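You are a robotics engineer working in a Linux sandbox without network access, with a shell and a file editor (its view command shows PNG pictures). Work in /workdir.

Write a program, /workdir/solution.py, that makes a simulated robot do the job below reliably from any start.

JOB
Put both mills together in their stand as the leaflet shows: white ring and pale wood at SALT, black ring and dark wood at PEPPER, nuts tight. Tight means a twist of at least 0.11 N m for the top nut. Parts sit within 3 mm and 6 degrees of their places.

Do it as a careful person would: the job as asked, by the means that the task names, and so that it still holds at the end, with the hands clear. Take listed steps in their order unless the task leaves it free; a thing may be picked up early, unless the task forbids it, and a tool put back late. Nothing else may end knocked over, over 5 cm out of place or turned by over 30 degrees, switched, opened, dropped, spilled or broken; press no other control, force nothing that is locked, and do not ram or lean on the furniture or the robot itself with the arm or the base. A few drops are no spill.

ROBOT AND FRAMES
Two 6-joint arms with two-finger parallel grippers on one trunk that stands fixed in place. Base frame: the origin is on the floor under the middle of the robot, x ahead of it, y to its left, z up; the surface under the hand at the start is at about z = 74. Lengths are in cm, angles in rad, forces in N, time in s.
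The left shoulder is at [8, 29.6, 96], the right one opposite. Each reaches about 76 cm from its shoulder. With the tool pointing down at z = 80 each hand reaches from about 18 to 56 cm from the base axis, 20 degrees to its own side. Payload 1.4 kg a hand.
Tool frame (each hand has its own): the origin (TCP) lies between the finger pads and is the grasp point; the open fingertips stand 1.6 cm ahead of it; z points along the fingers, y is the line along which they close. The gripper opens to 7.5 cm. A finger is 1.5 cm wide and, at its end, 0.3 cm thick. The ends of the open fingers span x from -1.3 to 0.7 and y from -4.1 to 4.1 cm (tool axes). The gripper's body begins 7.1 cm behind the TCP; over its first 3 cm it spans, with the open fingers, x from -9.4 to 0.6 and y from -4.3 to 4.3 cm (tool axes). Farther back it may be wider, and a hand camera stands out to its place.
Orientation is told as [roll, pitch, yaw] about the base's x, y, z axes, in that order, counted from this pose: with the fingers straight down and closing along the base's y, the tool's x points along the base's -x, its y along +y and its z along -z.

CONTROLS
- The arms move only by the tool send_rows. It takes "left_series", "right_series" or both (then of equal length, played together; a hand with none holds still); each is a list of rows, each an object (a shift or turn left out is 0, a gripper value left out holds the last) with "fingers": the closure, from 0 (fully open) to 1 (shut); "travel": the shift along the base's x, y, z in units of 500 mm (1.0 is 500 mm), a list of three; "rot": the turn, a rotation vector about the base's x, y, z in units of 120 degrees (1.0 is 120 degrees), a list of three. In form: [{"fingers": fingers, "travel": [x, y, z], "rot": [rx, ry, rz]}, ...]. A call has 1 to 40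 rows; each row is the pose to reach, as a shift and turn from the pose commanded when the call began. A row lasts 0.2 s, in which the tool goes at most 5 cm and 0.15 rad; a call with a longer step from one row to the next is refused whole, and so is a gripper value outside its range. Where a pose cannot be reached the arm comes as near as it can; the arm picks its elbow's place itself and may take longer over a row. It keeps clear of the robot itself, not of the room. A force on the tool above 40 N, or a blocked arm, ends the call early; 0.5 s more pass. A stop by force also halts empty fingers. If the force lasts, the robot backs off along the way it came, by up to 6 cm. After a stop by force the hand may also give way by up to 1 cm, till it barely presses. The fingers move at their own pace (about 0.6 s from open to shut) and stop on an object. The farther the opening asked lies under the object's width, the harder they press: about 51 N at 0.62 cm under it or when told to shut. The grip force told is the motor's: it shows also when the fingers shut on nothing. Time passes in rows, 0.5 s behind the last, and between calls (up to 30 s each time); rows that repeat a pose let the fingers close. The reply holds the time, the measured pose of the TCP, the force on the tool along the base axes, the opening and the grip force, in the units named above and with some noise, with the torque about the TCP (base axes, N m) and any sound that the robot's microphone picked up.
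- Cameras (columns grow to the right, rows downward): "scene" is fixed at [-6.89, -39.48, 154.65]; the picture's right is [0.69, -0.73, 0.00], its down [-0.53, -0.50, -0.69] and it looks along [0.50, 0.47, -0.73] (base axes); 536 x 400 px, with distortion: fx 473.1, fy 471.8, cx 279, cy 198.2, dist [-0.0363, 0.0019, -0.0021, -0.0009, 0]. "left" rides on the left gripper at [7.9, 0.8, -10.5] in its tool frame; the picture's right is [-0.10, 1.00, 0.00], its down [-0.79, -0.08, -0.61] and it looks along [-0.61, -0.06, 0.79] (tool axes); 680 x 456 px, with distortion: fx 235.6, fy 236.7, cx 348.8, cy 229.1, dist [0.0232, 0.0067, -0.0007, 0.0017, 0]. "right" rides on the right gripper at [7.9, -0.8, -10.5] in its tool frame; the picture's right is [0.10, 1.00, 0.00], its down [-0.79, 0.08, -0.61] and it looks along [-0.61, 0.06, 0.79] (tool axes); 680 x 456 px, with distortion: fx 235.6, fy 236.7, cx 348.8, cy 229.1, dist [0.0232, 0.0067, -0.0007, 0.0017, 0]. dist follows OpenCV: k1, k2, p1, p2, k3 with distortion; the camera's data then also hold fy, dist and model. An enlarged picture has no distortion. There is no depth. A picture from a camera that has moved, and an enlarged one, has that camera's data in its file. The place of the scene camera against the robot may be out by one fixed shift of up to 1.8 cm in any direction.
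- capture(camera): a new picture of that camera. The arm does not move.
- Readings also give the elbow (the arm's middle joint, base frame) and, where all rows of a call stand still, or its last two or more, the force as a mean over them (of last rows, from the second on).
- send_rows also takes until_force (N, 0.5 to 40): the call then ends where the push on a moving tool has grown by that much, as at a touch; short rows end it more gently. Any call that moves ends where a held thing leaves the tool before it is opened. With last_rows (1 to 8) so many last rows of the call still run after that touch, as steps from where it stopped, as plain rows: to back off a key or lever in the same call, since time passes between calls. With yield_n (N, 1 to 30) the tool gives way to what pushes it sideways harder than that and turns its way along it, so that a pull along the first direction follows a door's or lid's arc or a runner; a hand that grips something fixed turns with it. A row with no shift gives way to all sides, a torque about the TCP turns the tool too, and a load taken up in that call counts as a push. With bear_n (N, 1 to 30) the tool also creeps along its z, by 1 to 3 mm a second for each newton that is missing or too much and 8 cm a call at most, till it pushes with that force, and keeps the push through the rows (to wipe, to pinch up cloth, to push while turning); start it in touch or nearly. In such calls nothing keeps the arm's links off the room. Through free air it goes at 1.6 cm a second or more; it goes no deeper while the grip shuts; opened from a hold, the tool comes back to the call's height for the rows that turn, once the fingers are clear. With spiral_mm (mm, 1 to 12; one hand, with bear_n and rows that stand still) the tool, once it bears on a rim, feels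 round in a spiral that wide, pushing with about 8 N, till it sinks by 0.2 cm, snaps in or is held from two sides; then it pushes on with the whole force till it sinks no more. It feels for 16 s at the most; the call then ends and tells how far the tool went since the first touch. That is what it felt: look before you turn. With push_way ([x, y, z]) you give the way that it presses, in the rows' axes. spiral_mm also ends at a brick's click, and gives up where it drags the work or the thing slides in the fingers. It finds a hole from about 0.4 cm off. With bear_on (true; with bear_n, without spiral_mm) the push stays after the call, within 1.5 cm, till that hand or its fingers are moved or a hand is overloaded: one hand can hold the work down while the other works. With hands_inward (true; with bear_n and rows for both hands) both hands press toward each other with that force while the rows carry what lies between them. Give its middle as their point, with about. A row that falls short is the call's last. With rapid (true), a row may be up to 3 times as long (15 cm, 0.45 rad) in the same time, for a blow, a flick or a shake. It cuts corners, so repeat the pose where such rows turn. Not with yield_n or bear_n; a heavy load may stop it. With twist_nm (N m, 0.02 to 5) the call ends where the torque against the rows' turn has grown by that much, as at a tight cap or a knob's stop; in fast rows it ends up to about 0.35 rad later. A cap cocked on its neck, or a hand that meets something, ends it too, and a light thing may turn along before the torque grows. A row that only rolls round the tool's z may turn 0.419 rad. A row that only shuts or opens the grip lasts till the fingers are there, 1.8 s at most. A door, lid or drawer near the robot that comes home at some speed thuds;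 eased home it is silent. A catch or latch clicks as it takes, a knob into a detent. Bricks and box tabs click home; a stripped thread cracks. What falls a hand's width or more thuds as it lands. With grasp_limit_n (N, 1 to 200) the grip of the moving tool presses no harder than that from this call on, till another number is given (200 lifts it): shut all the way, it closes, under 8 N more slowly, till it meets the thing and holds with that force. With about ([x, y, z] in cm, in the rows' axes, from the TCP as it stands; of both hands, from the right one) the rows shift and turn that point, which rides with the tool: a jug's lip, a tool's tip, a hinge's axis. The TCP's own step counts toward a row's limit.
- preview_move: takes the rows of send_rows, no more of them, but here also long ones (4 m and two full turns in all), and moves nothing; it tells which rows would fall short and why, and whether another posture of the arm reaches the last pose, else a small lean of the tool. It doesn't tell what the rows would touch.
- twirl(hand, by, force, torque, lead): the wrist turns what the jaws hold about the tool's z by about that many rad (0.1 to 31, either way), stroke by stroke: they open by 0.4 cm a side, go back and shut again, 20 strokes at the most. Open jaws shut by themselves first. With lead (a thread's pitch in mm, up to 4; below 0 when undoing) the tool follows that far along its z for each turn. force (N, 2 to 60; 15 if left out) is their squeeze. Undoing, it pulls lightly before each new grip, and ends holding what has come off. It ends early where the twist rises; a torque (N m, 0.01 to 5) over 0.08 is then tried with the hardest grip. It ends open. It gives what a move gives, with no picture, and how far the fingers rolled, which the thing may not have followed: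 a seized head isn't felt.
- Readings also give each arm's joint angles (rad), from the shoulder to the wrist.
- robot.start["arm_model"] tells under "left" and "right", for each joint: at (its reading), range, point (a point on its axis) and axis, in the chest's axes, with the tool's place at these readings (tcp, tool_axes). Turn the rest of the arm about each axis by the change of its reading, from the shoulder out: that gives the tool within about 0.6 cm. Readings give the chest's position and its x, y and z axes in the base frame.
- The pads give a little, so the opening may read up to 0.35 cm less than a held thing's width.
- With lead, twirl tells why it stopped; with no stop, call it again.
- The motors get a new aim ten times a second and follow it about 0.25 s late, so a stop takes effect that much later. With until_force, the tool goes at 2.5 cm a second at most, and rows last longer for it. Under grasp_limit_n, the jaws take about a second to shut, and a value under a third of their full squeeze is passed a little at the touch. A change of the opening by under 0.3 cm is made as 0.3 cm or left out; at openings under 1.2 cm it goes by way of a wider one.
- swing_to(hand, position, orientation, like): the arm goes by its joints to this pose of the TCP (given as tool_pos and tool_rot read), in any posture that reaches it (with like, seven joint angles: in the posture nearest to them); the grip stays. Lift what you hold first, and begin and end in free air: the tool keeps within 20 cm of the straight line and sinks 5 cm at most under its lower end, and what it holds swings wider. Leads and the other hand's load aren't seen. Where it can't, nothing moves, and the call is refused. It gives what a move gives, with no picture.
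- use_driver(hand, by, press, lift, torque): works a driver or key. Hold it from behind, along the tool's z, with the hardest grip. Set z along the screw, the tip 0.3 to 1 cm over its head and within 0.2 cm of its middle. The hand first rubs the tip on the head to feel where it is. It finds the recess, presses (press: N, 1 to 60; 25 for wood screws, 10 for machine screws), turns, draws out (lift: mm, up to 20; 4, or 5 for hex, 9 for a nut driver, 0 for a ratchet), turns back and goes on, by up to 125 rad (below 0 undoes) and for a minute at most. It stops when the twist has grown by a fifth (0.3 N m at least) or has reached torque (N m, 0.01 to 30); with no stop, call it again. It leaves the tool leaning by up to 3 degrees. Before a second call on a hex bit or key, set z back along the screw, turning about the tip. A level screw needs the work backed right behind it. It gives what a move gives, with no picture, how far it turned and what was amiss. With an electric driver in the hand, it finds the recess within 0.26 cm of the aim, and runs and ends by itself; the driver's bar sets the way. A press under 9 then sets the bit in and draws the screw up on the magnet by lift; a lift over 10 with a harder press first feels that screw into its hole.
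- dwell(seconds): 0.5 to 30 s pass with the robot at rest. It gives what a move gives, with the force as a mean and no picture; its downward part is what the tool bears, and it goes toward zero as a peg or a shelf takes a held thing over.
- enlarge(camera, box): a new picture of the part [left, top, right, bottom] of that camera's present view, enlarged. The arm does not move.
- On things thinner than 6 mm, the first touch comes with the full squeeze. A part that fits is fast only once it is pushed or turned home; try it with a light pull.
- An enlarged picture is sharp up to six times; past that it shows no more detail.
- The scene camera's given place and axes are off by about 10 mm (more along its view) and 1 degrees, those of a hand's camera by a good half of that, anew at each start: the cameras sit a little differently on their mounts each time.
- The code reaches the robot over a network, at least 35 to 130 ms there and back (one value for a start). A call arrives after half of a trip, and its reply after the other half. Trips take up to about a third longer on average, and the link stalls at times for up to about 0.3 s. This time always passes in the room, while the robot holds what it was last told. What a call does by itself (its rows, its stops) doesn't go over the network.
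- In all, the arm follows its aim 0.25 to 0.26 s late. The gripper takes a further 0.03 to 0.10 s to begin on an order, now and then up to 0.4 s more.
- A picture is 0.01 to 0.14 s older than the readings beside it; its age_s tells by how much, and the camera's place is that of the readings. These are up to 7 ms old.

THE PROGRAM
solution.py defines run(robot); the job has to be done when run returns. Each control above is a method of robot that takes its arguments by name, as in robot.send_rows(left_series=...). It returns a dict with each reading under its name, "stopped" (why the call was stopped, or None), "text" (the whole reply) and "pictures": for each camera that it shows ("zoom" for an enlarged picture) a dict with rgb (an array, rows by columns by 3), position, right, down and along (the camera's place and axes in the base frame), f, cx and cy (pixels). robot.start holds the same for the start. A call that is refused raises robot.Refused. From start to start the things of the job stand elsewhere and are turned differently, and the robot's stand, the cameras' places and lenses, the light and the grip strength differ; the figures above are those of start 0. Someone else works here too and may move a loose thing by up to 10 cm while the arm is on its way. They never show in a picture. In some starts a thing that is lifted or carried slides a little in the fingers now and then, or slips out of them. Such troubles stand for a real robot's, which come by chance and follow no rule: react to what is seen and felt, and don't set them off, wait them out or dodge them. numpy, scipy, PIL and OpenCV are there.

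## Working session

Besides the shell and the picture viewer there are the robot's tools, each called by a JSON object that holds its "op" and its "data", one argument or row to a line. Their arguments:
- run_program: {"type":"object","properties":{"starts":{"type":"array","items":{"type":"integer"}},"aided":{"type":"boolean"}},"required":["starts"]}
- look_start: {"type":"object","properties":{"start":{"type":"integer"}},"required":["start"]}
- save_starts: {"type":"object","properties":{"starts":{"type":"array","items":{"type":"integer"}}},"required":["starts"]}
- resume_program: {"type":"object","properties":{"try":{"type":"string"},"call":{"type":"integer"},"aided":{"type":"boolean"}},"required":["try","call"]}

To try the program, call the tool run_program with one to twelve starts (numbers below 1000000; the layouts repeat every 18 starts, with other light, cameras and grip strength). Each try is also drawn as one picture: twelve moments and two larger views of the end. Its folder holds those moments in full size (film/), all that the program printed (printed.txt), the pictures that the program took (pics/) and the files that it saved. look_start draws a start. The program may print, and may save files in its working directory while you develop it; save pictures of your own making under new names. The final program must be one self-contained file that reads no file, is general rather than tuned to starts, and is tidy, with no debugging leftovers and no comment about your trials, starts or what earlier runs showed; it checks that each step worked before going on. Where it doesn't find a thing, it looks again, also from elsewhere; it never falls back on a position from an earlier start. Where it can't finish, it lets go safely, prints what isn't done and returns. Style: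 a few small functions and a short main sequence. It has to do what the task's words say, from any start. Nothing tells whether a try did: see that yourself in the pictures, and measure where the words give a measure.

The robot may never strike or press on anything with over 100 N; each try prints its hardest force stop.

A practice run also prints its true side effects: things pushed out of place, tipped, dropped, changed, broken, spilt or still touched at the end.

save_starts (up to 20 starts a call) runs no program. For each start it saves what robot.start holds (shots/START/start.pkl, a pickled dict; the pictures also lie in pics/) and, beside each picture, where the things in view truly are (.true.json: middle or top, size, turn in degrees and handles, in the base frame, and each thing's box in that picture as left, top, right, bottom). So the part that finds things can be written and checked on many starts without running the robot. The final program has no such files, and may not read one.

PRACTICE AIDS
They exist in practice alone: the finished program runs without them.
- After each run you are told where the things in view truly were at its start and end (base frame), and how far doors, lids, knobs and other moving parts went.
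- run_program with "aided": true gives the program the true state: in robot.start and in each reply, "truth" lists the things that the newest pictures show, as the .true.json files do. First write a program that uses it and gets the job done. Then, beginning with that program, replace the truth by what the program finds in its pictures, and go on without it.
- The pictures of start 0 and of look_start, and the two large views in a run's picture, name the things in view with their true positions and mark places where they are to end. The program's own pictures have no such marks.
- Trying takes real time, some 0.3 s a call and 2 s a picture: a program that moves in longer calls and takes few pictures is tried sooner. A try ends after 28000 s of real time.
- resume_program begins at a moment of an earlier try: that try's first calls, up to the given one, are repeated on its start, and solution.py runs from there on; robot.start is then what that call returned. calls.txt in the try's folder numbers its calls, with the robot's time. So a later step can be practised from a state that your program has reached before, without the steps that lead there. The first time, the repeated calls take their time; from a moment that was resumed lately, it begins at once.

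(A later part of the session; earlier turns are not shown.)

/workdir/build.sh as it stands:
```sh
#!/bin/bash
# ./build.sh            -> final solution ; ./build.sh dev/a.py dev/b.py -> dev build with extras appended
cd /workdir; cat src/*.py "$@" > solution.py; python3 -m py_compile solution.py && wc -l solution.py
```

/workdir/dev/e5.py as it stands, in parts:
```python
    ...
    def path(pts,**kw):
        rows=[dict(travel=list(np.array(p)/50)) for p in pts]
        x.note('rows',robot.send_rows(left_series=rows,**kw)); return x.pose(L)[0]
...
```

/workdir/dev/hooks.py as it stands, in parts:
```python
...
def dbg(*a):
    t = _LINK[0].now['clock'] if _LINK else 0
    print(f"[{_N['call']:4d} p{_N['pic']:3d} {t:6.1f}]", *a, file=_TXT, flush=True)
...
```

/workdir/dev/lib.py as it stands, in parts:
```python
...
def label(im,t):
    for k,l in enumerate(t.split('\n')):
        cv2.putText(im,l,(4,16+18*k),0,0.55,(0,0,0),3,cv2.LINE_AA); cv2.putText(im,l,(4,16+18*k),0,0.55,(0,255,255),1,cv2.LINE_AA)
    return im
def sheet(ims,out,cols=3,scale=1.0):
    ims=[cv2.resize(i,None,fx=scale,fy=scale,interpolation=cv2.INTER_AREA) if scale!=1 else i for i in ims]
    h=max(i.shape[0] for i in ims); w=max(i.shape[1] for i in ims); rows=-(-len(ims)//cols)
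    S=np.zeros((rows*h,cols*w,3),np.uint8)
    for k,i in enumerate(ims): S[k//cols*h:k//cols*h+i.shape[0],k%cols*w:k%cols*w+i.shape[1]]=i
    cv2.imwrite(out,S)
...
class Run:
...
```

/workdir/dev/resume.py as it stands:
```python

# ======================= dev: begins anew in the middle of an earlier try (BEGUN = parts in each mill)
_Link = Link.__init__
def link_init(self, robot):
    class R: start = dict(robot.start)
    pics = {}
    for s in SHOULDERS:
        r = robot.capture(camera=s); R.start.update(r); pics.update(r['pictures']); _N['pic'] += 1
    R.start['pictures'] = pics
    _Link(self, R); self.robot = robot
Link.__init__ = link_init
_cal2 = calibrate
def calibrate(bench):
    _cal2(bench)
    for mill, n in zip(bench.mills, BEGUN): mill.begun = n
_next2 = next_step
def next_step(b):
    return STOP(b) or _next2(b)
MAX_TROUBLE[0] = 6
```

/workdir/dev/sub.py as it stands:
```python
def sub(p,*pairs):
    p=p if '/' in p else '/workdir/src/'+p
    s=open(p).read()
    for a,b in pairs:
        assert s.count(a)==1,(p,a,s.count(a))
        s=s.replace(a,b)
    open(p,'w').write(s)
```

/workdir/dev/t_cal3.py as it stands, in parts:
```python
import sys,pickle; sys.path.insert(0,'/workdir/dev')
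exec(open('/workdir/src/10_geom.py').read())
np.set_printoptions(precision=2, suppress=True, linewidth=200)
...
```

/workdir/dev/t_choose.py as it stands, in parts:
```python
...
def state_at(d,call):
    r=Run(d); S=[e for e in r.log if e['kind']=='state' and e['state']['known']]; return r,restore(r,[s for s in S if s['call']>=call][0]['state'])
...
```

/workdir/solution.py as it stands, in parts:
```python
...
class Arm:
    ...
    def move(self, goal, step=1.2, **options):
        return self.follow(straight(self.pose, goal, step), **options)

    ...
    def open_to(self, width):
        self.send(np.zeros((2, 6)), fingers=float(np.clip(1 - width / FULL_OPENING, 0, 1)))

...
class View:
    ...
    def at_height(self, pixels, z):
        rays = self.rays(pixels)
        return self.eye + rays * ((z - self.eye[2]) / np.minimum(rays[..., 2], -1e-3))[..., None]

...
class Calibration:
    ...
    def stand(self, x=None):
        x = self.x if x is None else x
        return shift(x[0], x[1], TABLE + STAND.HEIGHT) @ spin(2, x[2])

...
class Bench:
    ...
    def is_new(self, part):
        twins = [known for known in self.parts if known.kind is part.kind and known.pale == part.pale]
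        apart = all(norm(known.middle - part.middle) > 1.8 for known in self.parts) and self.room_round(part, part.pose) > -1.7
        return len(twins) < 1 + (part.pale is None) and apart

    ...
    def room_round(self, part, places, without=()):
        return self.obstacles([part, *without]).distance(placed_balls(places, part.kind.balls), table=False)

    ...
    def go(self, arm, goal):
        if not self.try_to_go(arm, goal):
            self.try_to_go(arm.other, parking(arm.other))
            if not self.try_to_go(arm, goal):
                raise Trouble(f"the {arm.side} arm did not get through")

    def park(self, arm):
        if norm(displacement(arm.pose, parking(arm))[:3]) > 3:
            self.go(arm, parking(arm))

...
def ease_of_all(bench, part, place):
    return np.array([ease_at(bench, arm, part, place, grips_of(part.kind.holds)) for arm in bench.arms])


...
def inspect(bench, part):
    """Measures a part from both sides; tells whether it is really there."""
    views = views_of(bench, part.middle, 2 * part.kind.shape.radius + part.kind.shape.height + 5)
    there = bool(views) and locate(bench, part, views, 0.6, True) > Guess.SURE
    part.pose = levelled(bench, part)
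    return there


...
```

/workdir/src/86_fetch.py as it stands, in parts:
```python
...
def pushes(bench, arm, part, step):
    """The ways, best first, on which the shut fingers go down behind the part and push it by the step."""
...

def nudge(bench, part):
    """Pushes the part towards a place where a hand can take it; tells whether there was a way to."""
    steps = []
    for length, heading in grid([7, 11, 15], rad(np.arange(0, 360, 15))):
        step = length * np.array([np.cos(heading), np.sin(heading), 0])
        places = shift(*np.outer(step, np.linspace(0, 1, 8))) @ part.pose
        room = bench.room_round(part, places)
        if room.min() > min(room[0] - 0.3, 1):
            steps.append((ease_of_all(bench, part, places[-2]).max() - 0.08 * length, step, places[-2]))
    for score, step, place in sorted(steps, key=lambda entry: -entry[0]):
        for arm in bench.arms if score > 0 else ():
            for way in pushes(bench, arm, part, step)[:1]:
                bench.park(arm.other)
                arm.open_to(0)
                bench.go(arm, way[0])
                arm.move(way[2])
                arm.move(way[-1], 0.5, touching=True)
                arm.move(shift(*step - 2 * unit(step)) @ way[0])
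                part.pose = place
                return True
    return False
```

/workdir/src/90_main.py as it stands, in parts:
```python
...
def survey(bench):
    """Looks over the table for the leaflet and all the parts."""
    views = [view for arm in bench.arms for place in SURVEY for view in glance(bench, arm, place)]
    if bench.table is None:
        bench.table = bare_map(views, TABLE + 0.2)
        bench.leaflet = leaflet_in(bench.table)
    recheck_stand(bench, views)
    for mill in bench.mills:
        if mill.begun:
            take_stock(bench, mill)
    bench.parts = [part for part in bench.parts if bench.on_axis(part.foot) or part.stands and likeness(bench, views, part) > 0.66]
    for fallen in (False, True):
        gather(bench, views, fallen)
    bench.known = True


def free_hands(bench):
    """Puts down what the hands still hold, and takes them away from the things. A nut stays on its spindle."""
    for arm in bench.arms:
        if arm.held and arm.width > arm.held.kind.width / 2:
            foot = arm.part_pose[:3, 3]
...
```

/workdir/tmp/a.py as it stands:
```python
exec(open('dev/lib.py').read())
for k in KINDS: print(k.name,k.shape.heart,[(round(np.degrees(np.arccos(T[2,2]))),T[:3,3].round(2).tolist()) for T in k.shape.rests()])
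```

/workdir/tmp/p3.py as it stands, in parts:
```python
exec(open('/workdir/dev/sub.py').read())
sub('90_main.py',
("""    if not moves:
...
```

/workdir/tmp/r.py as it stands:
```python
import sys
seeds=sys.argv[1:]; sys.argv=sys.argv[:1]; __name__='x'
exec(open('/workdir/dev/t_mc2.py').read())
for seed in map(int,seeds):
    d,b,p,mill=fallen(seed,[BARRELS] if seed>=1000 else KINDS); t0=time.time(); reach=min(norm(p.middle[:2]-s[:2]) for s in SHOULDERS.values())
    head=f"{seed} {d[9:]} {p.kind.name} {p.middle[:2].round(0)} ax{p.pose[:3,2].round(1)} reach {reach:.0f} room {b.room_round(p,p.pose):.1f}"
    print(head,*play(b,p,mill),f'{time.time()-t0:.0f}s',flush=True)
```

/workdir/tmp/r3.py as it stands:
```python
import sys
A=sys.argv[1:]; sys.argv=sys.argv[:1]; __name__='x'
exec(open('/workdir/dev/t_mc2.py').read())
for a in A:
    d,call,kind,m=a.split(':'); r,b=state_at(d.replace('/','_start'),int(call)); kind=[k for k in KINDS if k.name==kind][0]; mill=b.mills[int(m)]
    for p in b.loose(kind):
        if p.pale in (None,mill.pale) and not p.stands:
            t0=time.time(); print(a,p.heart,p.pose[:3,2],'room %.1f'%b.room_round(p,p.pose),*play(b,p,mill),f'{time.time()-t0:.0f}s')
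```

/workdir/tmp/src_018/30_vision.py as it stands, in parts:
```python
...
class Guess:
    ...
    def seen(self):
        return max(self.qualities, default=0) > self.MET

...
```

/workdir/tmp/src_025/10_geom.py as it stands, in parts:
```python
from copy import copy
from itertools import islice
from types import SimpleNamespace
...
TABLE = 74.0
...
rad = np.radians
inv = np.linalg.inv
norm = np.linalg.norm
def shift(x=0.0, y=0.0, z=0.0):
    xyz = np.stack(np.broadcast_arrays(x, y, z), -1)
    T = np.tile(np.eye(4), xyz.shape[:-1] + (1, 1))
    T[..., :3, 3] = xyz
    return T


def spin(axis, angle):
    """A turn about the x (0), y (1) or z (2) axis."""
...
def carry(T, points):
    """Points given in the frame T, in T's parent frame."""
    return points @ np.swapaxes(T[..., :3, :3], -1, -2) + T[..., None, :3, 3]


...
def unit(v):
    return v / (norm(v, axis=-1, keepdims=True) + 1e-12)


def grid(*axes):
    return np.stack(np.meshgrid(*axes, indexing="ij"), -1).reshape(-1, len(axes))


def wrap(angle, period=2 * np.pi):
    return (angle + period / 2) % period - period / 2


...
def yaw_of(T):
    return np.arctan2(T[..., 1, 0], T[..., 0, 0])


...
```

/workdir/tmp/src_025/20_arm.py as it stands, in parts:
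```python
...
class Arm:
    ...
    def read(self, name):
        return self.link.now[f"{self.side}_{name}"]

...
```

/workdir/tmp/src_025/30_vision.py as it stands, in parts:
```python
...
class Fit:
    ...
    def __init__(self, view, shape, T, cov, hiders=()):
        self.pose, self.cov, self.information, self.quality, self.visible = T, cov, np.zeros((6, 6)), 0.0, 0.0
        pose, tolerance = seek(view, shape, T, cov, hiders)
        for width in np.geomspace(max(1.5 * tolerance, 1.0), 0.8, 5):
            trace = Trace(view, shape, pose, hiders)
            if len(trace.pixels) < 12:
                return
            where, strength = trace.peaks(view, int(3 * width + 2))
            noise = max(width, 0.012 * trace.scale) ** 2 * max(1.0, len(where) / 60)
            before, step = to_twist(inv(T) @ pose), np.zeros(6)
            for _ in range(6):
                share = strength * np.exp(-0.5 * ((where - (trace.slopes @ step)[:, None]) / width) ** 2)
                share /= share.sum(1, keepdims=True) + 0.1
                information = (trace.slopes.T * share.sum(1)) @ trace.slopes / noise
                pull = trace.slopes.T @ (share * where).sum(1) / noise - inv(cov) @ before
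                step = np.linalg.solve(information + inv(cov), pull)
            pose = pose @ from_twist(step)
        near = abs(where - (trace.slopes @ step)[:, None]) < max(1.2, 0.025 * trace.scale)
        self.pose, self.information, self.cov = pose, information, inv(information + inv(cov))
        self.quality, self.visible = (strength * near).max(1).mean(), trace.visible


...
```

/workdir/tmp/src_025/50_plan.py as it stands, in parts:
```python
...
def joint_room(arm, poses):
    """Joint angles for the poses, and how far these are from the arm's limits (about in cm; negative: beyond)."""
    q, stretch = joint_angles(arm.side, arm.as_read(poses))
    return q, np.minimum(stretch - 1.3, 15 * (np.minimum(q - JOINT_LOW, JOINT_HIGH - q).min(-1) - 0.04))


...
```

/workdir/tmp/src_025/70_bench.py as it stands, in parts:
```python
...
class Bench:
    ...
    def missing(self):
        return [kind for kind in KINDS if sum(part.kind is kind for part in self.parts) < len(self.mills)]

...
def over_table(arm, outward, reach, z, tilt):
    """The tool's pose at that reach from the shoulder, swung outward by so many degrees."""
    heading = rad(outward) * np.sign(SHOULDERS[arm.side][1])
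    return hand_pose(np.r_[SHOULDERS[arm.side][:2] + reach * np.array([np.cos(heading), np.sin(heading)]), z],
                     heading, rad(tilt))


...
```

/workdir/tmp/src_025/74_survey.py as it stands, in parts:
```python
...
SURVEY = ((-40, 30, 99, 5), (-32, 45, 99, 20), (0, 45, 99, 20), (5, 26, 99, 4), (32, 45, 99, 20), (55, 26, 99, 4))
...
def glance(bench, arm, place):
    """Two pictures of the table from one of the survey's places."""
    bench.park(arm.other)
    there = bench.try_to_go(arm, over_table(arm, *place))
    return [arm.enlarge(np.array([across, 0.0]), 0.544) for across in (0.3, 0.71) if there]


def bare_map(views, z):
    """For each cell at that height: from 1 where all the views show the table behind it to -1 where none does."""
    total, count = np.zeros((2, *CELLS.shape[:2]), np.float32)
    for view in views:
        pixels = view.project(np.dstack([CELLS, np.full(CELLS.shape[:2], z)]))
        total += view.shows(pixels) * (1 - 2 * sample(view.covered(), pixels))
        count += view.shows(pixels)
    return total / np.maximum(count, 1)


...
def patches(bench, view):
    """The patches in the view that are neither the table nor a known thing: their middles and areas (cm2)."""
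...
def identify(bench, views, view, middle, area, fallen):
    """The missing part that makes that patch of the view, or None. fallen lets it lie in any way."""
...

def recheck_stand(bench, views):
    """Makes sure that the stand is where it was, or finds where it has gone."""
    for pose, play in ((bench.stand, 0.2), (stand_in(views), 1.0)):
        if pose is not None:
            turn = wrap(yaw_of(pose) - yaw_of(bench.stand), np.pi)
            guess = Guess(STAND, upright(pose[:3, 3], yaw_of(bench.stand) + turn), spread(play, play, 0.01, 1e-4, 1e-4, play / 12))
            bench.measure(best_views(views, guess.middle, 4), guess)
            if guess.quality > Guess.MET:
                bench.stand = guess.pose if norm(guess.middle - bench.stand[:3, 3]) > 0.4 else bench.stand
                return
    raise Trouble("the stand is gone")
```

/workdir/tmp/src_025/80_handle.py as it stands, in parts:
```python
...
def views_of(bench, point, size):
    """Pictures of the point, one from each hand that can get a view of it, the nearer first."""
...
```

```bash
cd /workdir && cat > tmp/r4.py <<'EOF'
exec(open('/workdir/dev/t_choose.py').read().split("if __name__=='__main__':\n  for a in sys.argv[1:]:\n    d,call,kind")[0])
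r,b=state_at('024_start87',800)
arm=b.arms[0]
for pl in list(SURVEY)+[(0,50,99,22),(0,52,99,26),(0,54,99,30),(0,54,96,24),(0,56,97,30),(0,50,96,15),(0,48,96,10),(0,44,96,3),(0,40,97,0),(0,36,99,5),(0,58,98,36),(0,30,95,-12),(0,22,95,-15)]:
    T=over_table(arm,*pl); q,room=joint_room(arm,T); C=T@arm.mount
    print(pl,'q',q.round(2),'room %.1f'%room,'eye',(C[:3,3]-[6,30,0]).round(0),'dip',np.degrees(np.arcsin(-C[2,2])).round())
EOF
python3 tmp/r4.py; sed -n 1,60p dev/t_survey2.py | cut -c1-220
```

```text
(-40, 30, 99, 5) q [-0.69  0.24  1.51  1.35  0.01  0.05] room 2.3 eye [ 17. -14. 108.] dip 47.0
(-32, 45, 99, 20) q [-0.56  0.63  0.95  1.25  0.01  0.06] room 2.0 eye [ 30. -18. 105.] dip 32.0
(0, 45, 99, 20) q [-0.02  0.63  0.96  1.25  0.02  0.07] room 2.0 eye [ 35.   0. 105.] dip 32.0
(5, 26, 99, 4) q [0.06 0.11 1.68 1.34 0.02 0.08] room 2.4 eye [ 18.   2. 108.] dip 48.0
(32, 45, 99, 20) q [0.53 0.61 0.99 1.24 0.04 0.09] room 2.2 eye [ 30.  19. 105.] dip 32.0
(55, 26, 99, 4) q [0.9  0.08 1.7  1.33 0.04 0.11] room 2.4 eye [ 10.  15. 108.] dip 48.0
(0, 50, 99, 22) q [-0.02  1.03  0.24  1.53  0.02  0.07] room -1.8 eye [ 40.   0. 105.] dip 30.0
(0, 52, 99, 26) q [-0.02  1.04  0.24  1.45  0.02  0.07] room -2.1 eye [ 42.   0. 104.] dip 26.0
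(0, 54, 99, 30) q [-0.02  1.05  0.24  1.37  0.02  0.07] room -2.3 eye [ 43.   0. 104.] dip 22.0
(0, 54, 96, 24) q [-0.02  1.11  0.24  1.41  0.02  0.07] room -5.9 eye [ 44.   0. 102.] dip 28.0
(0, 56, 97, 30) q [-0.02  1.1   0.24  1.32  0.02  0.07] room -4.8 eye [ 45.   0. 102.] dip 22.0
(0, 50, 96, 15) q [-0.02  1.1   0.24  1.58  0.02  0.07] room -6.2 eye [ 41.   0. 103.] dip 37.0
(0, 48, 96, 10) q [-0.02  1.1   0.24  1.67  0.02  0.07] room -6.8 eye [ 39.   0. 104.] dip 42.0
(0, 44, 96, 3) q [-0.02  1.09  0.24  1.8   0.02  0.07] room -4.6 eye [ 36.   0. 105.] dip 49.0
(0, 40, 97, 0) q [-0.02  0.83  0.71  1.65  0.02  0.07] room -2.3 eye [ 33.   0. 106.] dip 52.0
(0, 36, 99, 5) q [-0.02  0.5   1.16  1.44  0.02  0.07] room 0.8 eye [ 28.   0. 108.] dip 47.0
(0, 58, 98, 36) q [-0.02  1.1   0.24  1.21  0.02  0.07] room -3.8 eye [ 47.   0. 101.] dip 16.0
(0, 30, 95, -12) q [-0.02  0.53  1.34  1.53  0.02  0.07] room -0.5 eye [ 25.   0. 106.] dip 64.0
(0, 22, 95, -15) q [-0.02  0.27  1.73  1.45  0.02  0.08] room 0.6 eye [ 18.   0. 106.] dip 67.0
"""replay of the first survey of full runs: python3 dev/t_survey2.py 017_start0 ..."""
exec(open('/workdir/dev/lib.py').read())
def restore(r,st):
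    n=int(r.d.split('start')[-1]); b=Bench(FakeRobot(n%18))
    for a,d in zip(b.arms,st['arms']): a.__dict__.update(d)
    b.stand,b.leaflet,b.known=st['stand'],st['leaflet'],st['known']
    b.parts=[Part(KINDS[k],p,T) for k,p,T in st['parts']]
    b.table=None if st['table'] is None else cv2.resize(st['table'].astype(np.float32)/100,CELLS.shape[1::-1])
    for m,d in zip(b.mills,st['mills']): m.socket,m.tight,m.parts=d['socket'],d['tight'],{b.parts[i].kind:b.parts[i] for i in d['parts']}
    return b
def first_survey(r):
    ks=[k for k,e in enumerate(r.log) if e['kind']=='state']
    for a,z in zip(ks,ks[1:]):
        if r.log[a]['state']['stand'] is not None and r.log[z]['state']['known']:
            return restore(r,r.log[a]['state']),[r.view(e['index']) for e in r.log[a:z] if e['kind']=='view'],r.log[a]['state']['G']
if __name__=='__main__':
  for d in sys.argv[1:]:
    t0=time.time(); r=Run(d); s=int(d.split('start')[-1])%18; got=first_survey(r)
    if not got: print(d,'none'); continue
    b,V,G=got; G=np.r_[b.stand[:2,3]-true_stand(s)[:2,3],0]
    b.table=bare_map(V,TABLE+.2); b.leaflet=leaflet_in(b.table)
    n=[0]; _id=identify
    def identify(*a): n[0]+=1; return _id(*a)
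    for f in (False,True): gather(b,V,f)
    identify=_id; out=[]
    for p in b.parts:
        t=min([t for t in things(s) if p.kind.name in t['name']],key=lambda t:norm(p.middle-t['centre'])); e=p.middle-G-t['centre']
        out.append(f"{p.kind.name[0]}{'' if p.pale is None else 'P' if p.pale else 'D'} {norm(e[:2]):.1f}/{e[2]:.1f}")
    print(d,len(b.parts),'missing',[k.name for k in b.missing()],'tries',n[0],f'{time.time()-t0:.0f}s\n   ',' '.join(sorted(out)))
```

```bash
cd /workdir && cat > tmp/p4.py <<'EOF'
exec(open('/workdir/dev/sub.py').read())
sub('90_main.py',
("""    \"\"\"Looks over the table for the leaflet and all the parts.\"\"\"
    views = [view for arm in bench.arms for place in SURVEY for view in glance(bench, arm, place)]
""","""    \"\"\"Looks over the table for the leaflet and all the parts; if one is missing, from elsewhere too.\"\"\"
    views = overview(bench, 0)
"""),
("""    for fallen in (False, True):
        gather(bench, views, fallen)
    bench.known = True
""","""    for fallen in (False, True):
        gather(bench, views, fallen)
    if bench.missing():
        round_stand = carry(bench.stand, grid([-13, 0, 13], [-8, 8], [-1]))
        views = overview(bench, 14) + [view for spot in round_stand for view in views_of(bench, spot, 28)]
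        for fallen in (False, True):
            gather(bench, views, fallen)
    bench.known = True
"""))
sub('74_survey.py',
("""def bare_map(views, z):""","""def overview(bench, turn):
    \"\"\"Pictures from all of the survey's places, swung outward by so many more degrees.\"\"\"
    return [view for arm in bench.arms for place in np.add(SURVEY, (turn, 0, 0, 0)) for view in glance(bench, arm, place)]


def bare_map(views, z):"""))
EOF
python3 tmp/p4.py && cat > tmp/plan.py <<'EOF'

BEGUN = (2, 2)
def STOP(b):
    if b.stand is not None and abs(wrap(yaw_of(b.stand) - rad(-101))) > 1.5: b.stand = b.stand @ spin(2, np.pi); dbg('flipped')
    return b.known
_gather = gather; _GN = [0]
def gather(b, views, fallen):
    _GN[0] += 1
    if _GN[0] == 1:
        _gather(b, views, fallen); b.parts = [p for p in b.parts if p.kind is not NUTS]
    elif _GN[0] > 2:
        _gather(b, views, fallen); dbg('second look', len(views), fallen, [k.name for k in b.missing()])
EOF
./build.sh dev/hooks.py tmp/plan.py dev/resume.py
```

```text
2326 solution.py
```

{"op": "resume_program", "data": {
  "try": "025_start101",
  "call": 468,
  "aided": true
}}

```text
start 101: the program ran to its end; ended at 1288 s after 211 calls; force stops 0; side effects: none; picture: runs/027_start101/film.png
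truly, at the start (base frame, cm): mill stand middle [56.4, 13.1, 75.0], turned -101.0 degrees; mill spindle middle [68.3, 9.2, 81.6], turned 96.0 degrees; grinding ring middle [47.7, -13.9, 74.8], turned -54.0 degrees; mill barrel middle [39.1, 13.3, 78.9], turned -99.0 degrees; mill head middle [55.6, -11.9, 76.2], turned 144.0 degrees; mill spindle middle [67.8, -7.5, 81.6], turned -45.0 degrees; grinding ring middle [57.6, 29.7, 74.8], turned -57.0 degrees; mill barrel middle [43.1, -25.1, 78.9], turned 25.0 degrees; mill head middle [35.9, 41.4, 76.2], turned 93.0 degrees; top nut middle [79.7, 32.4, 74.9], turned 170.0 degrees; top nut middle [56.5, -21.8, 74.9], turned -117.0 degrees
truly, at the end (base frame, cm): mill stand middle [56.4, 13.1, 75.0], turned -101.0 degrees; mill spindle middle [58.1, 18.7, 82.8], turned 79.0 degrees; grinding ring middle [58.2, 18.8, 77.1], turned -23.0 degrees; mill barrel middle [63.4, 6.6, 77.7], turned 103.0 degrees; mill head middle [55.6, -11.9, 76.2], turned 144.0 degrees; mill spindle middle [56.0, 7.3, 82.8], turned -11.0 degrees; grinding ring middle [56.0, 7.2, 77.1], turned -53.0 degrees; mill barrel middle [43.2, -25.0, 78.9], turned 25.0 degrees; mill head middle [35.9, 41.4, 76.2], turned 93.0 degrees; top nut middle [73.3, 38.4, 74.9], turned -178.0 degrees; top nut middle [56.5, -21.8, 74.9], turned -117.0 degrees
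The salt mill lacks: barrel, head, nut, tightening.
The pepper mill lacks: barrel, head, nut, tightening.
```

```bash
cd /workdir && grep -v "^.\{20\} *\(m \|cal \|b \)" runs/027_start101/log.txt | cut -c1-330 | tail -22; python3 - <<'EOF'
exec(open('/workdir/dev/lib.py').read())
r=Run('027_start101'); F=r.files; print(len(F))
sheet([label(cv2.imread(f),os.path.basename(f)) for f in F[-14:-2]],'/workdir/tmp/a.png',4,0.55)
EOF
```

```text
[ 128 p 71 1107.5]    watch True right [48.3  13.41 92.05]
[ 129 p 72 1107.5]   sits True ring foot [55.33  7.54 76.3 ] ax [0. 0.] | err [-0.07  0.09  0.  ] z 76.3 tilt 0 yaw -53.0
[ 129 p 72 1107.5] STOCK pepper 2 -> 2
[ 169 p 96 1159.2]    watch True left [33.17 35.51 92.59]
[ 172 p 97 1169.3]    watch True right [45.95  4.03 91.77]
[ 175 p 98 1180.5]    watch True left [50.   38.9  92.16]
[ 178 p 99 1191.6]    watch True right [59.61 -0.71 92.5 ]
[ 181 p100 1203.6]    watch True left [31.95 28.92 92.2 ]
[ 184 p101 1214.2]    watch True right [43.82 -8.86 92.16]
[ 187 p102 1223.0]    watch True left [46.69 19.99 92.43]
[ 190 p103 1232.1]    watch True right [ 59.66 -11.84  92.03]
[ 193 p104 1242.1]    watch True left [36.24 25.58 92.5 ]
[ 196 p105 1251.5]    watch True right [ 41.71 -21.76  92.39]
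[ 198 p106 1253.7]    watch True right [ 57.17 -24.52  92.34]
[ 201 p107 1263.5]    watch True left [44.47  7.22 92.52]
[ 202 p108 1263.5] second look 36 False ['barrel']
[ 203 p108 1270.3]    watch True left [46.26 15.41 92.08]
[ 206 p109 1280.5]    watch True right [46.32 -1.44 92.08]
[ 207 p110 1280.5]   INSPECT True barrel foot [59.63 10.14 79.11] ax [ 38.1 -39.9] | err [ 0.08 -0.12  0.08] z 73.3 tilt 106 yaw 103.0
[ 207 p110 1280.5] second look 36 True []
[ 207 p110 1280.5] SURVEY [('sp', 57.5, 18.9), ('riP', 57.5, 18.9), ('sp', 55.3, 7.5), ('riD', 55.3, 7.5), ('heD', 35.2, 41.7), ('heP', 55.1, -11.8), ('baD', 42.6, -25.0), ('nu', 72.3, 38.7), ('nu', 56.0, -21.9), ('baP', 59.6, 10.1, 'tilt', 105)] missing [] leaflet True
[ 209 p110 1287.7] END real 310
110
```

View /workdir/tmp/a.png

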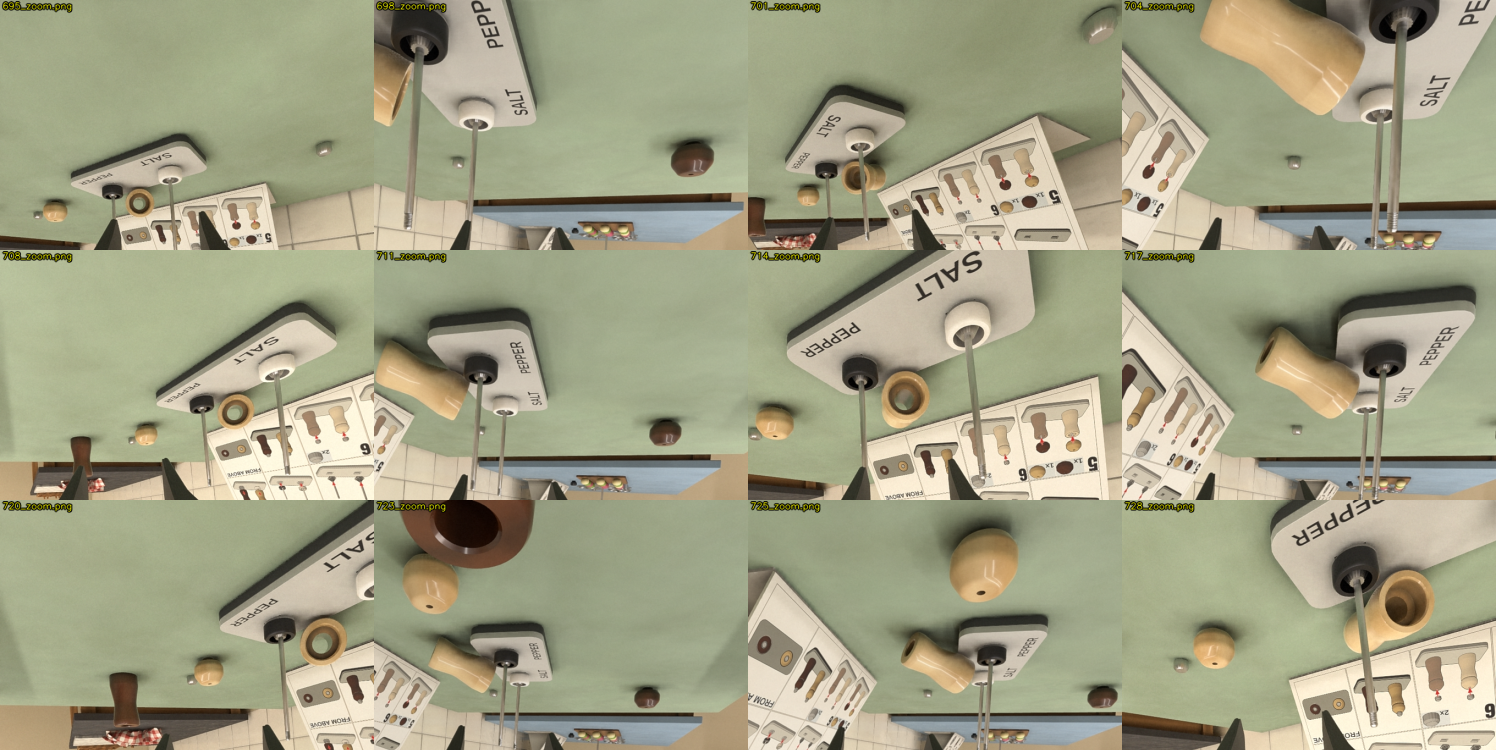

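```bash
cd /workdir && python3 --version && python3 - <<'EOF'
s=open('src/86_fetch.py').read()
i=s.index('def nudge(')
s=s[:i]+'''def helpful_steps(bench, part):
    """The steps along the table, best first, that are clear for the part and end where a hand can take it."""
    steps = []
    for length, heading in grid([7, 11, 15], rad(np.arange(0, 360, 15))):
        step = length * np.array([np.cos(heading), np.sin(heading), 0])
        places = shift(*np.outer(step, np.linspace(0, 1, 8))) @ part.pose
        room = bench.room_round(part, places)
        if room.min() > min(room[0] - 0.3, 1):
            steps.append((ease_of_all(bench, part, places[-2]).max() - 0.08 * length, step))
    return [step for score, step in sorted(steps, key=lambda entry: -entry[0]) if score > 0]


def nudge(bench, part):
    """Pushes the part towards a place where a hand can take it; tells whether there was a way to."""
    for step, arm in product(helpful_steps(bench, part), bench.arms):
        for way in pushes(bench, arm, part, step)[:1]:
            bench.park(arm.other)
            arm.open_to(0)
            bench.go(arm, way[0])
            arm.move(way[2])
            arm.move(way[-1], 0.5, touching=True)
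            arm.move(shift(*step - 2 * unit(step)) @ way[0])
            part.pose = shift(*step - unit(step)) @ part.pose
            return True
    return False
'''
open('src/86_fetch.py','w').write(s)
s=open('src/74_survey.py').read()
i,j=s.index('def gather('),s.index('def recheck_stand(')
s=s[:i]+'''def new_part(bench, views, fallen, tried):
    """A missing part that the views show, or None; tried collects the patches that have been looked into."""
    found = [(view, middle, area, view.at_height(middle[None], TABLE + 1.5)[0])
             for view in views for middle, area in patches(bench, view)]
    for view, middle, area, spot in sorted(found, key=lambda patch: norm(patch[3] - patch[0].eye)):
        near = [seen for seen, place in tried if norm(place - spot) < 2]
        if view in near or len(near) > 2:
            continue
        tried.append((view, spot))
        part = identify(bench, views, view, middle, area, fallen)
        if part and bench.is_new(part) and (not fallen or inspect(bench, part)):
            return part
    return None


def gather(bench, views):
    """Adds the missing parts that the views show to the bench, first those that stand."""
    for fallen in (False, True):
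        tried = []
        while bench.missing() and (part := new_part(bench, views, fallen, tried)):
            bench.parts.append(part)


'''+s[j:]
open('src/74_survey.py','w').write(s)
exec(open('/workdir/dev/sub.py').read())
sub('90_main.py',
("""    for fallen in (False, True):
        gather(bench, views, fallen)
    if bench.missing():
        round_stand = carry(bench.stand, grid([-13, 0, 13], [-8, 8], [-1]))
        views = overview(bench, 14) + [view for spot in round_stand for view in views_of(bench, spot, 28)]
        for fallen in (False, True):
            gather(bench, views, fallen)
""","""    gather(bench, views)
    if bench.missing():
        round_stand = carry(bench.stand, grid([-13, 0, 13], [-8, 8], [-1]))
        gather(bench, overview(bench, 14) + [view for spot in round_stand for view in views_of(bench, spot, 28)])
"""))
sub('10_geom.py',("from itertools import islice","from itertools import islice, product"))
EOF
./build.sh; sed -n 1,58p src/10_geom.py; python3 - <<'EOF'
import ast,re,collections
s=open('/workdir/solution.py').read(); t=ast.parse(s)
loads=collections.Counter(n.id for n in ast.walk(t) if isinstance(n,ast.Name) and isinstance(n.ctx,ast.Load))
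attrs=collections.Counter(n.attr for n in ast.walk(t) if isinstance(n,ast.Attribute) and isinstance(n.ctx,ast.Load))
for n in t.body:
    names=[n.name] if isinstance(n,(ast.FunctionDef,ast.ClassDef)) else [x.id for x in ast.walk(n) if isinstance(x,ast.Name) and isinstance(x.ctx,ast.Store)] if isinstance(n,ast.Assign) else [(a.asname or a.name) for a in n.names] if isinstance(n,(ast.Import,ast.ImportFrom)) else []
    for k in names:
        if not loads[k]: print('unused global',k)
for n in ast.walk(t):
    if isinstance(n,ast.ClassDef):
        for m in n.body:
            if isinstance(m,ast.FunctionDef) and not m.name.startswith('__') and not attrs[m.name]: print('unused method',n.name,m.name)
    if isinstance(n,ast.Attribute) and isinstance(n.ctx,ast.Store) and not attrs[n.attr]: print('unused attr',n.attr)
    if isinstance(n,ast.FunctionDef):
        L={x.id for x in ast.walk(n) if isinstance(x,ast.Name) and isinstance(x.ctx,ast.Load)}
        for k in {x.id for x in ast.walk(n) if isinstance(x,ast.Name) and isinstance(x.ctx,ast.Store)}|{a.arg for a in n.args.args}:
            if k not in L and k not in('_','self'): print('unused local',n.name,k)
print('longest',max(map(len,s.split('\n'))),'over120',sum(len(l)>120 for l in s.split('\n')))
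print([l for l in s.split('\n') if re.search(r'\b(truth|trial|debug|open\(|start \d|runs?\b.*\d)',l)])
print([l.strip() for l in s.split('\n') if '#' in l and '-----' not in l])
EOF
```

```text
Python 3.13.15
2159 solution.py
from copy import copy
from itertools import islice, product
from types import SimpleNamespace

import cv2
import numpy as np
from scipy.linalg import block_diag
from scipy.optimize import least_squares
from scipy.spatial import ConvexHull, HalfspaceIntersection
from scipy.spatial.transform import Rotation

# Lengths are in cm and angles in rad. A pose is a 4 x 4 matrix; most helpers also take stacks of them.

TABLE = 74.0
UP = np.array([0.0, 0.0, 1.0])
rad = np.radians
inv = np.linalg.inv
norm = np.linalg.norm


def shift(x=0.0, y=0.0, z=0.0):
    xyz = np.stack(np.broadcast_arrays(x, y, z), -1)
    T = np.tile(np.eye(4), xyz.shape[:-1] + (1, 1))
    T[..., :3, 3] = xyz
    return T


def spin(axis, angle):
    """A turn about the x (0), y (1) or z (2) axis."""
    i, j = (axis + 1) % 3, (axis + 2) % 3
    T = np.tile(np.eye(4), np.shape(angle) + (1, 1))
    T[..., i, i] = T[..., j, j] = np.cos(angle)
    T[..., j, i] = np.sin(angle)
    T[..., i, j] = -np.sin(angle)
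    return T


def from_twist(v):
    """The pose of a shift v[:3] and a rotation vector v[3:]."""
    v = np.asarray(v, float)
    T = shift(v[..., 0], v[..., 1], v[..., 2])
    T[..., :3, :3] = Rotation.from_rotvec(v[..., 3:].reshape(-1, 3)).as_matrix().reshape(v.shape[:-1] + (3, 3))
    return T


def to_twist(T):
    turn = Rotation.from_matrix(T[..., :3, :3].reshape(-1, 3, 3)).as_rotvec()
    return np.concatenate([T[..., :3, 3], turn.reshape(T.shape[:-2] + (3,))], -1)


def carry(T, points):
    """Points given in the frame T, in T's parent frame."""
    return points @ np.swapaxes(T[..., :3, :3], -1, -2) + T[..., None, :3, 3]


def adjoint(T):
    """Maps a small twist in the frame T to the same motion in T's parent frame."""
    R, p = T[:3, :3], T[:3, 3]
unused local edges eye
unused attr information
unused attr information
longest 138 over120 35
['        """A picture without distortion of that share of the camera\'s view; middle runs from 0 to 1."""', '        return np.where(run > 4, tables + 0.15 * np.minimum(run - 11, 0), IMPOSSIBLE)', '        run = clockwise_run(nut_ease(bench, arm, mill, arm.in_hand[None]))[0, turn]', '        stroke(arm, at(arm.part_pose[2, 3]), TURNS[:max(run, 2)])', '    runs = clockwise_run(tables - 3.0)', '    scores = runs - np.array([[hold.cost] for hold in NUTS.mill_holds]) * 6 + 0.1 * tables']
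['# Lengths are in cm and angles in rad. A pose is a 4 x 4 matrix; most helpers also take stacks of them.', "# The readings' errors: shift and turn of the arm's foot, six joint offsets, sag of four joints, and a shift", '# and turn of the tool on its flange. ERROR_MEAN and ERROR_SPREAD are what is assumed before measuring.', 'LEAST_BEND = 0.41  # a straighter arm shakes', '# A shape tells its edges as seen from an eye in its own frame: points, their tangents and, where that is', '# known, the direction in which the picture gets brighter.', '# The sockets stand off the middle, away from the words; as these are read, SALT is on the left, at -x.', "# A table of ease has an entry for each hold and each of the TURNS of the hand round the part's axis.", "least = 0.35 if part.kind is NUTS and not part.stands else 0.6  # a fallen nut's flanks mirror the table", 'mill.begun = len(mill.parts) + 1  # so that it is sought in the mill too']
```

```bash
cd /workdir && python3 - <<'EOF'
exec(open('/workdir/dev/sub.py').read())
sub('30_vision.py',
("self.pose, self.cov, self.information, self.quality, self.visible = T, cov, np.zeros((6, 6)), 0.0, 0.0","self.pose, self.cov, self.quality, self.visible = T, cov, 0.0, 0.0"),
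("self.pose, self.information, self.cov = pose, information, inv(information + inv(cov))","self.pose, self.cov = pose, inv(information + inv(cov))"))
sub('10_geom.py',
("from copy import copy\n",'''"""Puts a salt mill and a pepper mill together in their stand.

The hand cameras find the stand, and both arms are measured against it. Then spindles, rings, barrels, heads and nuts
go in, in the leaflet's order, each checked by sight, and the nuts are turned till the twist rises. Whenever a step
does not work, the table and the mills are looked over anew and the job goes on from what is seen."""
from copy import copy
'''))
EOF
./build.sh dev/hooks.py && (timeout 570 python3 dev/fake.py 13 30 2>&1 | tail -6); ./build.sh
```

```text
2305 solution.py
  File "solution.py", line 2080, in survey
    gather(bench, views)
    ~~~~~~^^^^^^^^^^^^^^
TypeError: gather() missing 1 required positional argument: 'fallen'

clock 116.6
2164 solution.py
```

```bash
cd /workdir && OMP_NUM_THREADS=1 timeout 500 python3 tmp/r3.py 022/55:300:spindle:1; OMP_NUM_THREADS=1 timeout 300 python3 tmp/r.py 39 1042
```

```text
022/55:300:spindle:1 [63.3  10.07 75.52] [ 0.09 -0.98 -0.16] room -0.2 PUSH l[-4. 14.] tilt45 tip[ 1.99 -7.41 -0.92] l4.5/105(3.6) r4.5/45f(4.5) l9.5/40(5.6) ok 34s
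39 9 barrel [60.  2.] ax[-0.4  0.9 -0. ] reach 61 room 0.1 ROOM r3.3/60(3.5) PUSH l[5. 9.] tilt35 tip[-3.64 -6.3   1.19] l8.7/35f(4.3) l8.8/45(5.5) ok 48s
1042 4 barrel [75. 21.] ax[-0.6 -0.8 -0. ] reach 69 room 5.6 PUSH l[-10.  10.] tilt52 tip[ 2.79 -2.79  1.84] l8.7/52f(4.3) l8.8/45(5.6) ok 15s
```

```bash
cd /workdir && grep -n "gather" dev/fake.py dev/hooks.py | cut -c1-220
```

```text
dev/fake.py:32:def gather(b,views,fallen):
dev/fake.py:42:g['gather']=gather; gap=g['gap_under_nut']; g['gap_under_nut']=lambda *a:gap(*a)*0; g['leaflet_in']=lambda bare:g['NO_LEAFLET']
dev/hooks.py:98:traced('gather', lambda *a: _QUIET.__setitem__(0, 0), lambda *a: _QUIET.__setitem__(0, 1))
```

```bash
cd /workdir && sed -i 's/^def gather(b,views,fallen):/def gather(b,views,fallen=False):/' dev/fake.py && ./build.sh dev/hooks.py && (timeout 500 python3 dev/fake.py 13 30 2>&1 | tail -5 > tmp/f.txt &) ; sed -i 's/^    for f in (False,True): gather(b,V,f)/    gather(b,V)/' dev/t_survey2.py; OMP_NUM_THREADS=1 timeout 400 python3 dev/t_survey2.py 024_start85 024_start88 2>&1 | tail -5; sleep 330; cat tmp/f.txt
```

```text
2305 solution.py
    reply = self.link.call("send_rows", **{self.side + "_series": rows}, **options)
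  File "/workdir/src/20_arm.py", line 70, in call
    reply = getattr(self.robot, control)(**arguments)
            ~~~~~~~^^^^^^^^^^^^^^^^^^^^^
AttributeError: 'FakeRobot' object has no attribute 'send_rows'
The salt mill is together and tight.
The pepper mill is together and tight.
clock 747.1000000000006
```

```bash
cd /workdir && OMP_NUM_THREADS=1 timeout 400 python3 dev/t_survey2.py 024_start88 024_start86 2>&1 | tail -5; ./build.sh && rm -rf tmp/src_028 && cp -r src tmp/src_028 && md5sum solution.py && grep -c "dev hooks" solution.py
```

```text
024_start88 10 missing [] tries 14 7s
    bD 0.1/-0.0 bP 0.2/-0.0 hD 0.5/-0.0 hP 0.2/0.0 n 0.2/-0.0 n 0.2/-0.0 rD 0.3/-0.0 rP 0.3/-0.0 s 0.2/-0.0 s 0.3/0.0
024_start86 10 missing [] tries 15 6s
    bD 0.3/0.0 bP 0.1/-0.0 hD 0.1/-0.0 hP 0.2/-0.0 n 0.2/-0.0 n 0.2/-0.0 rD 0.0/-0.0 rP 0.2/-0.0 s 0.0/-0.0 s 0.2/-0.0
2164 solution.py
26bef219f5099f1ec4a005cfc11fa5d4  solution.py
0
```

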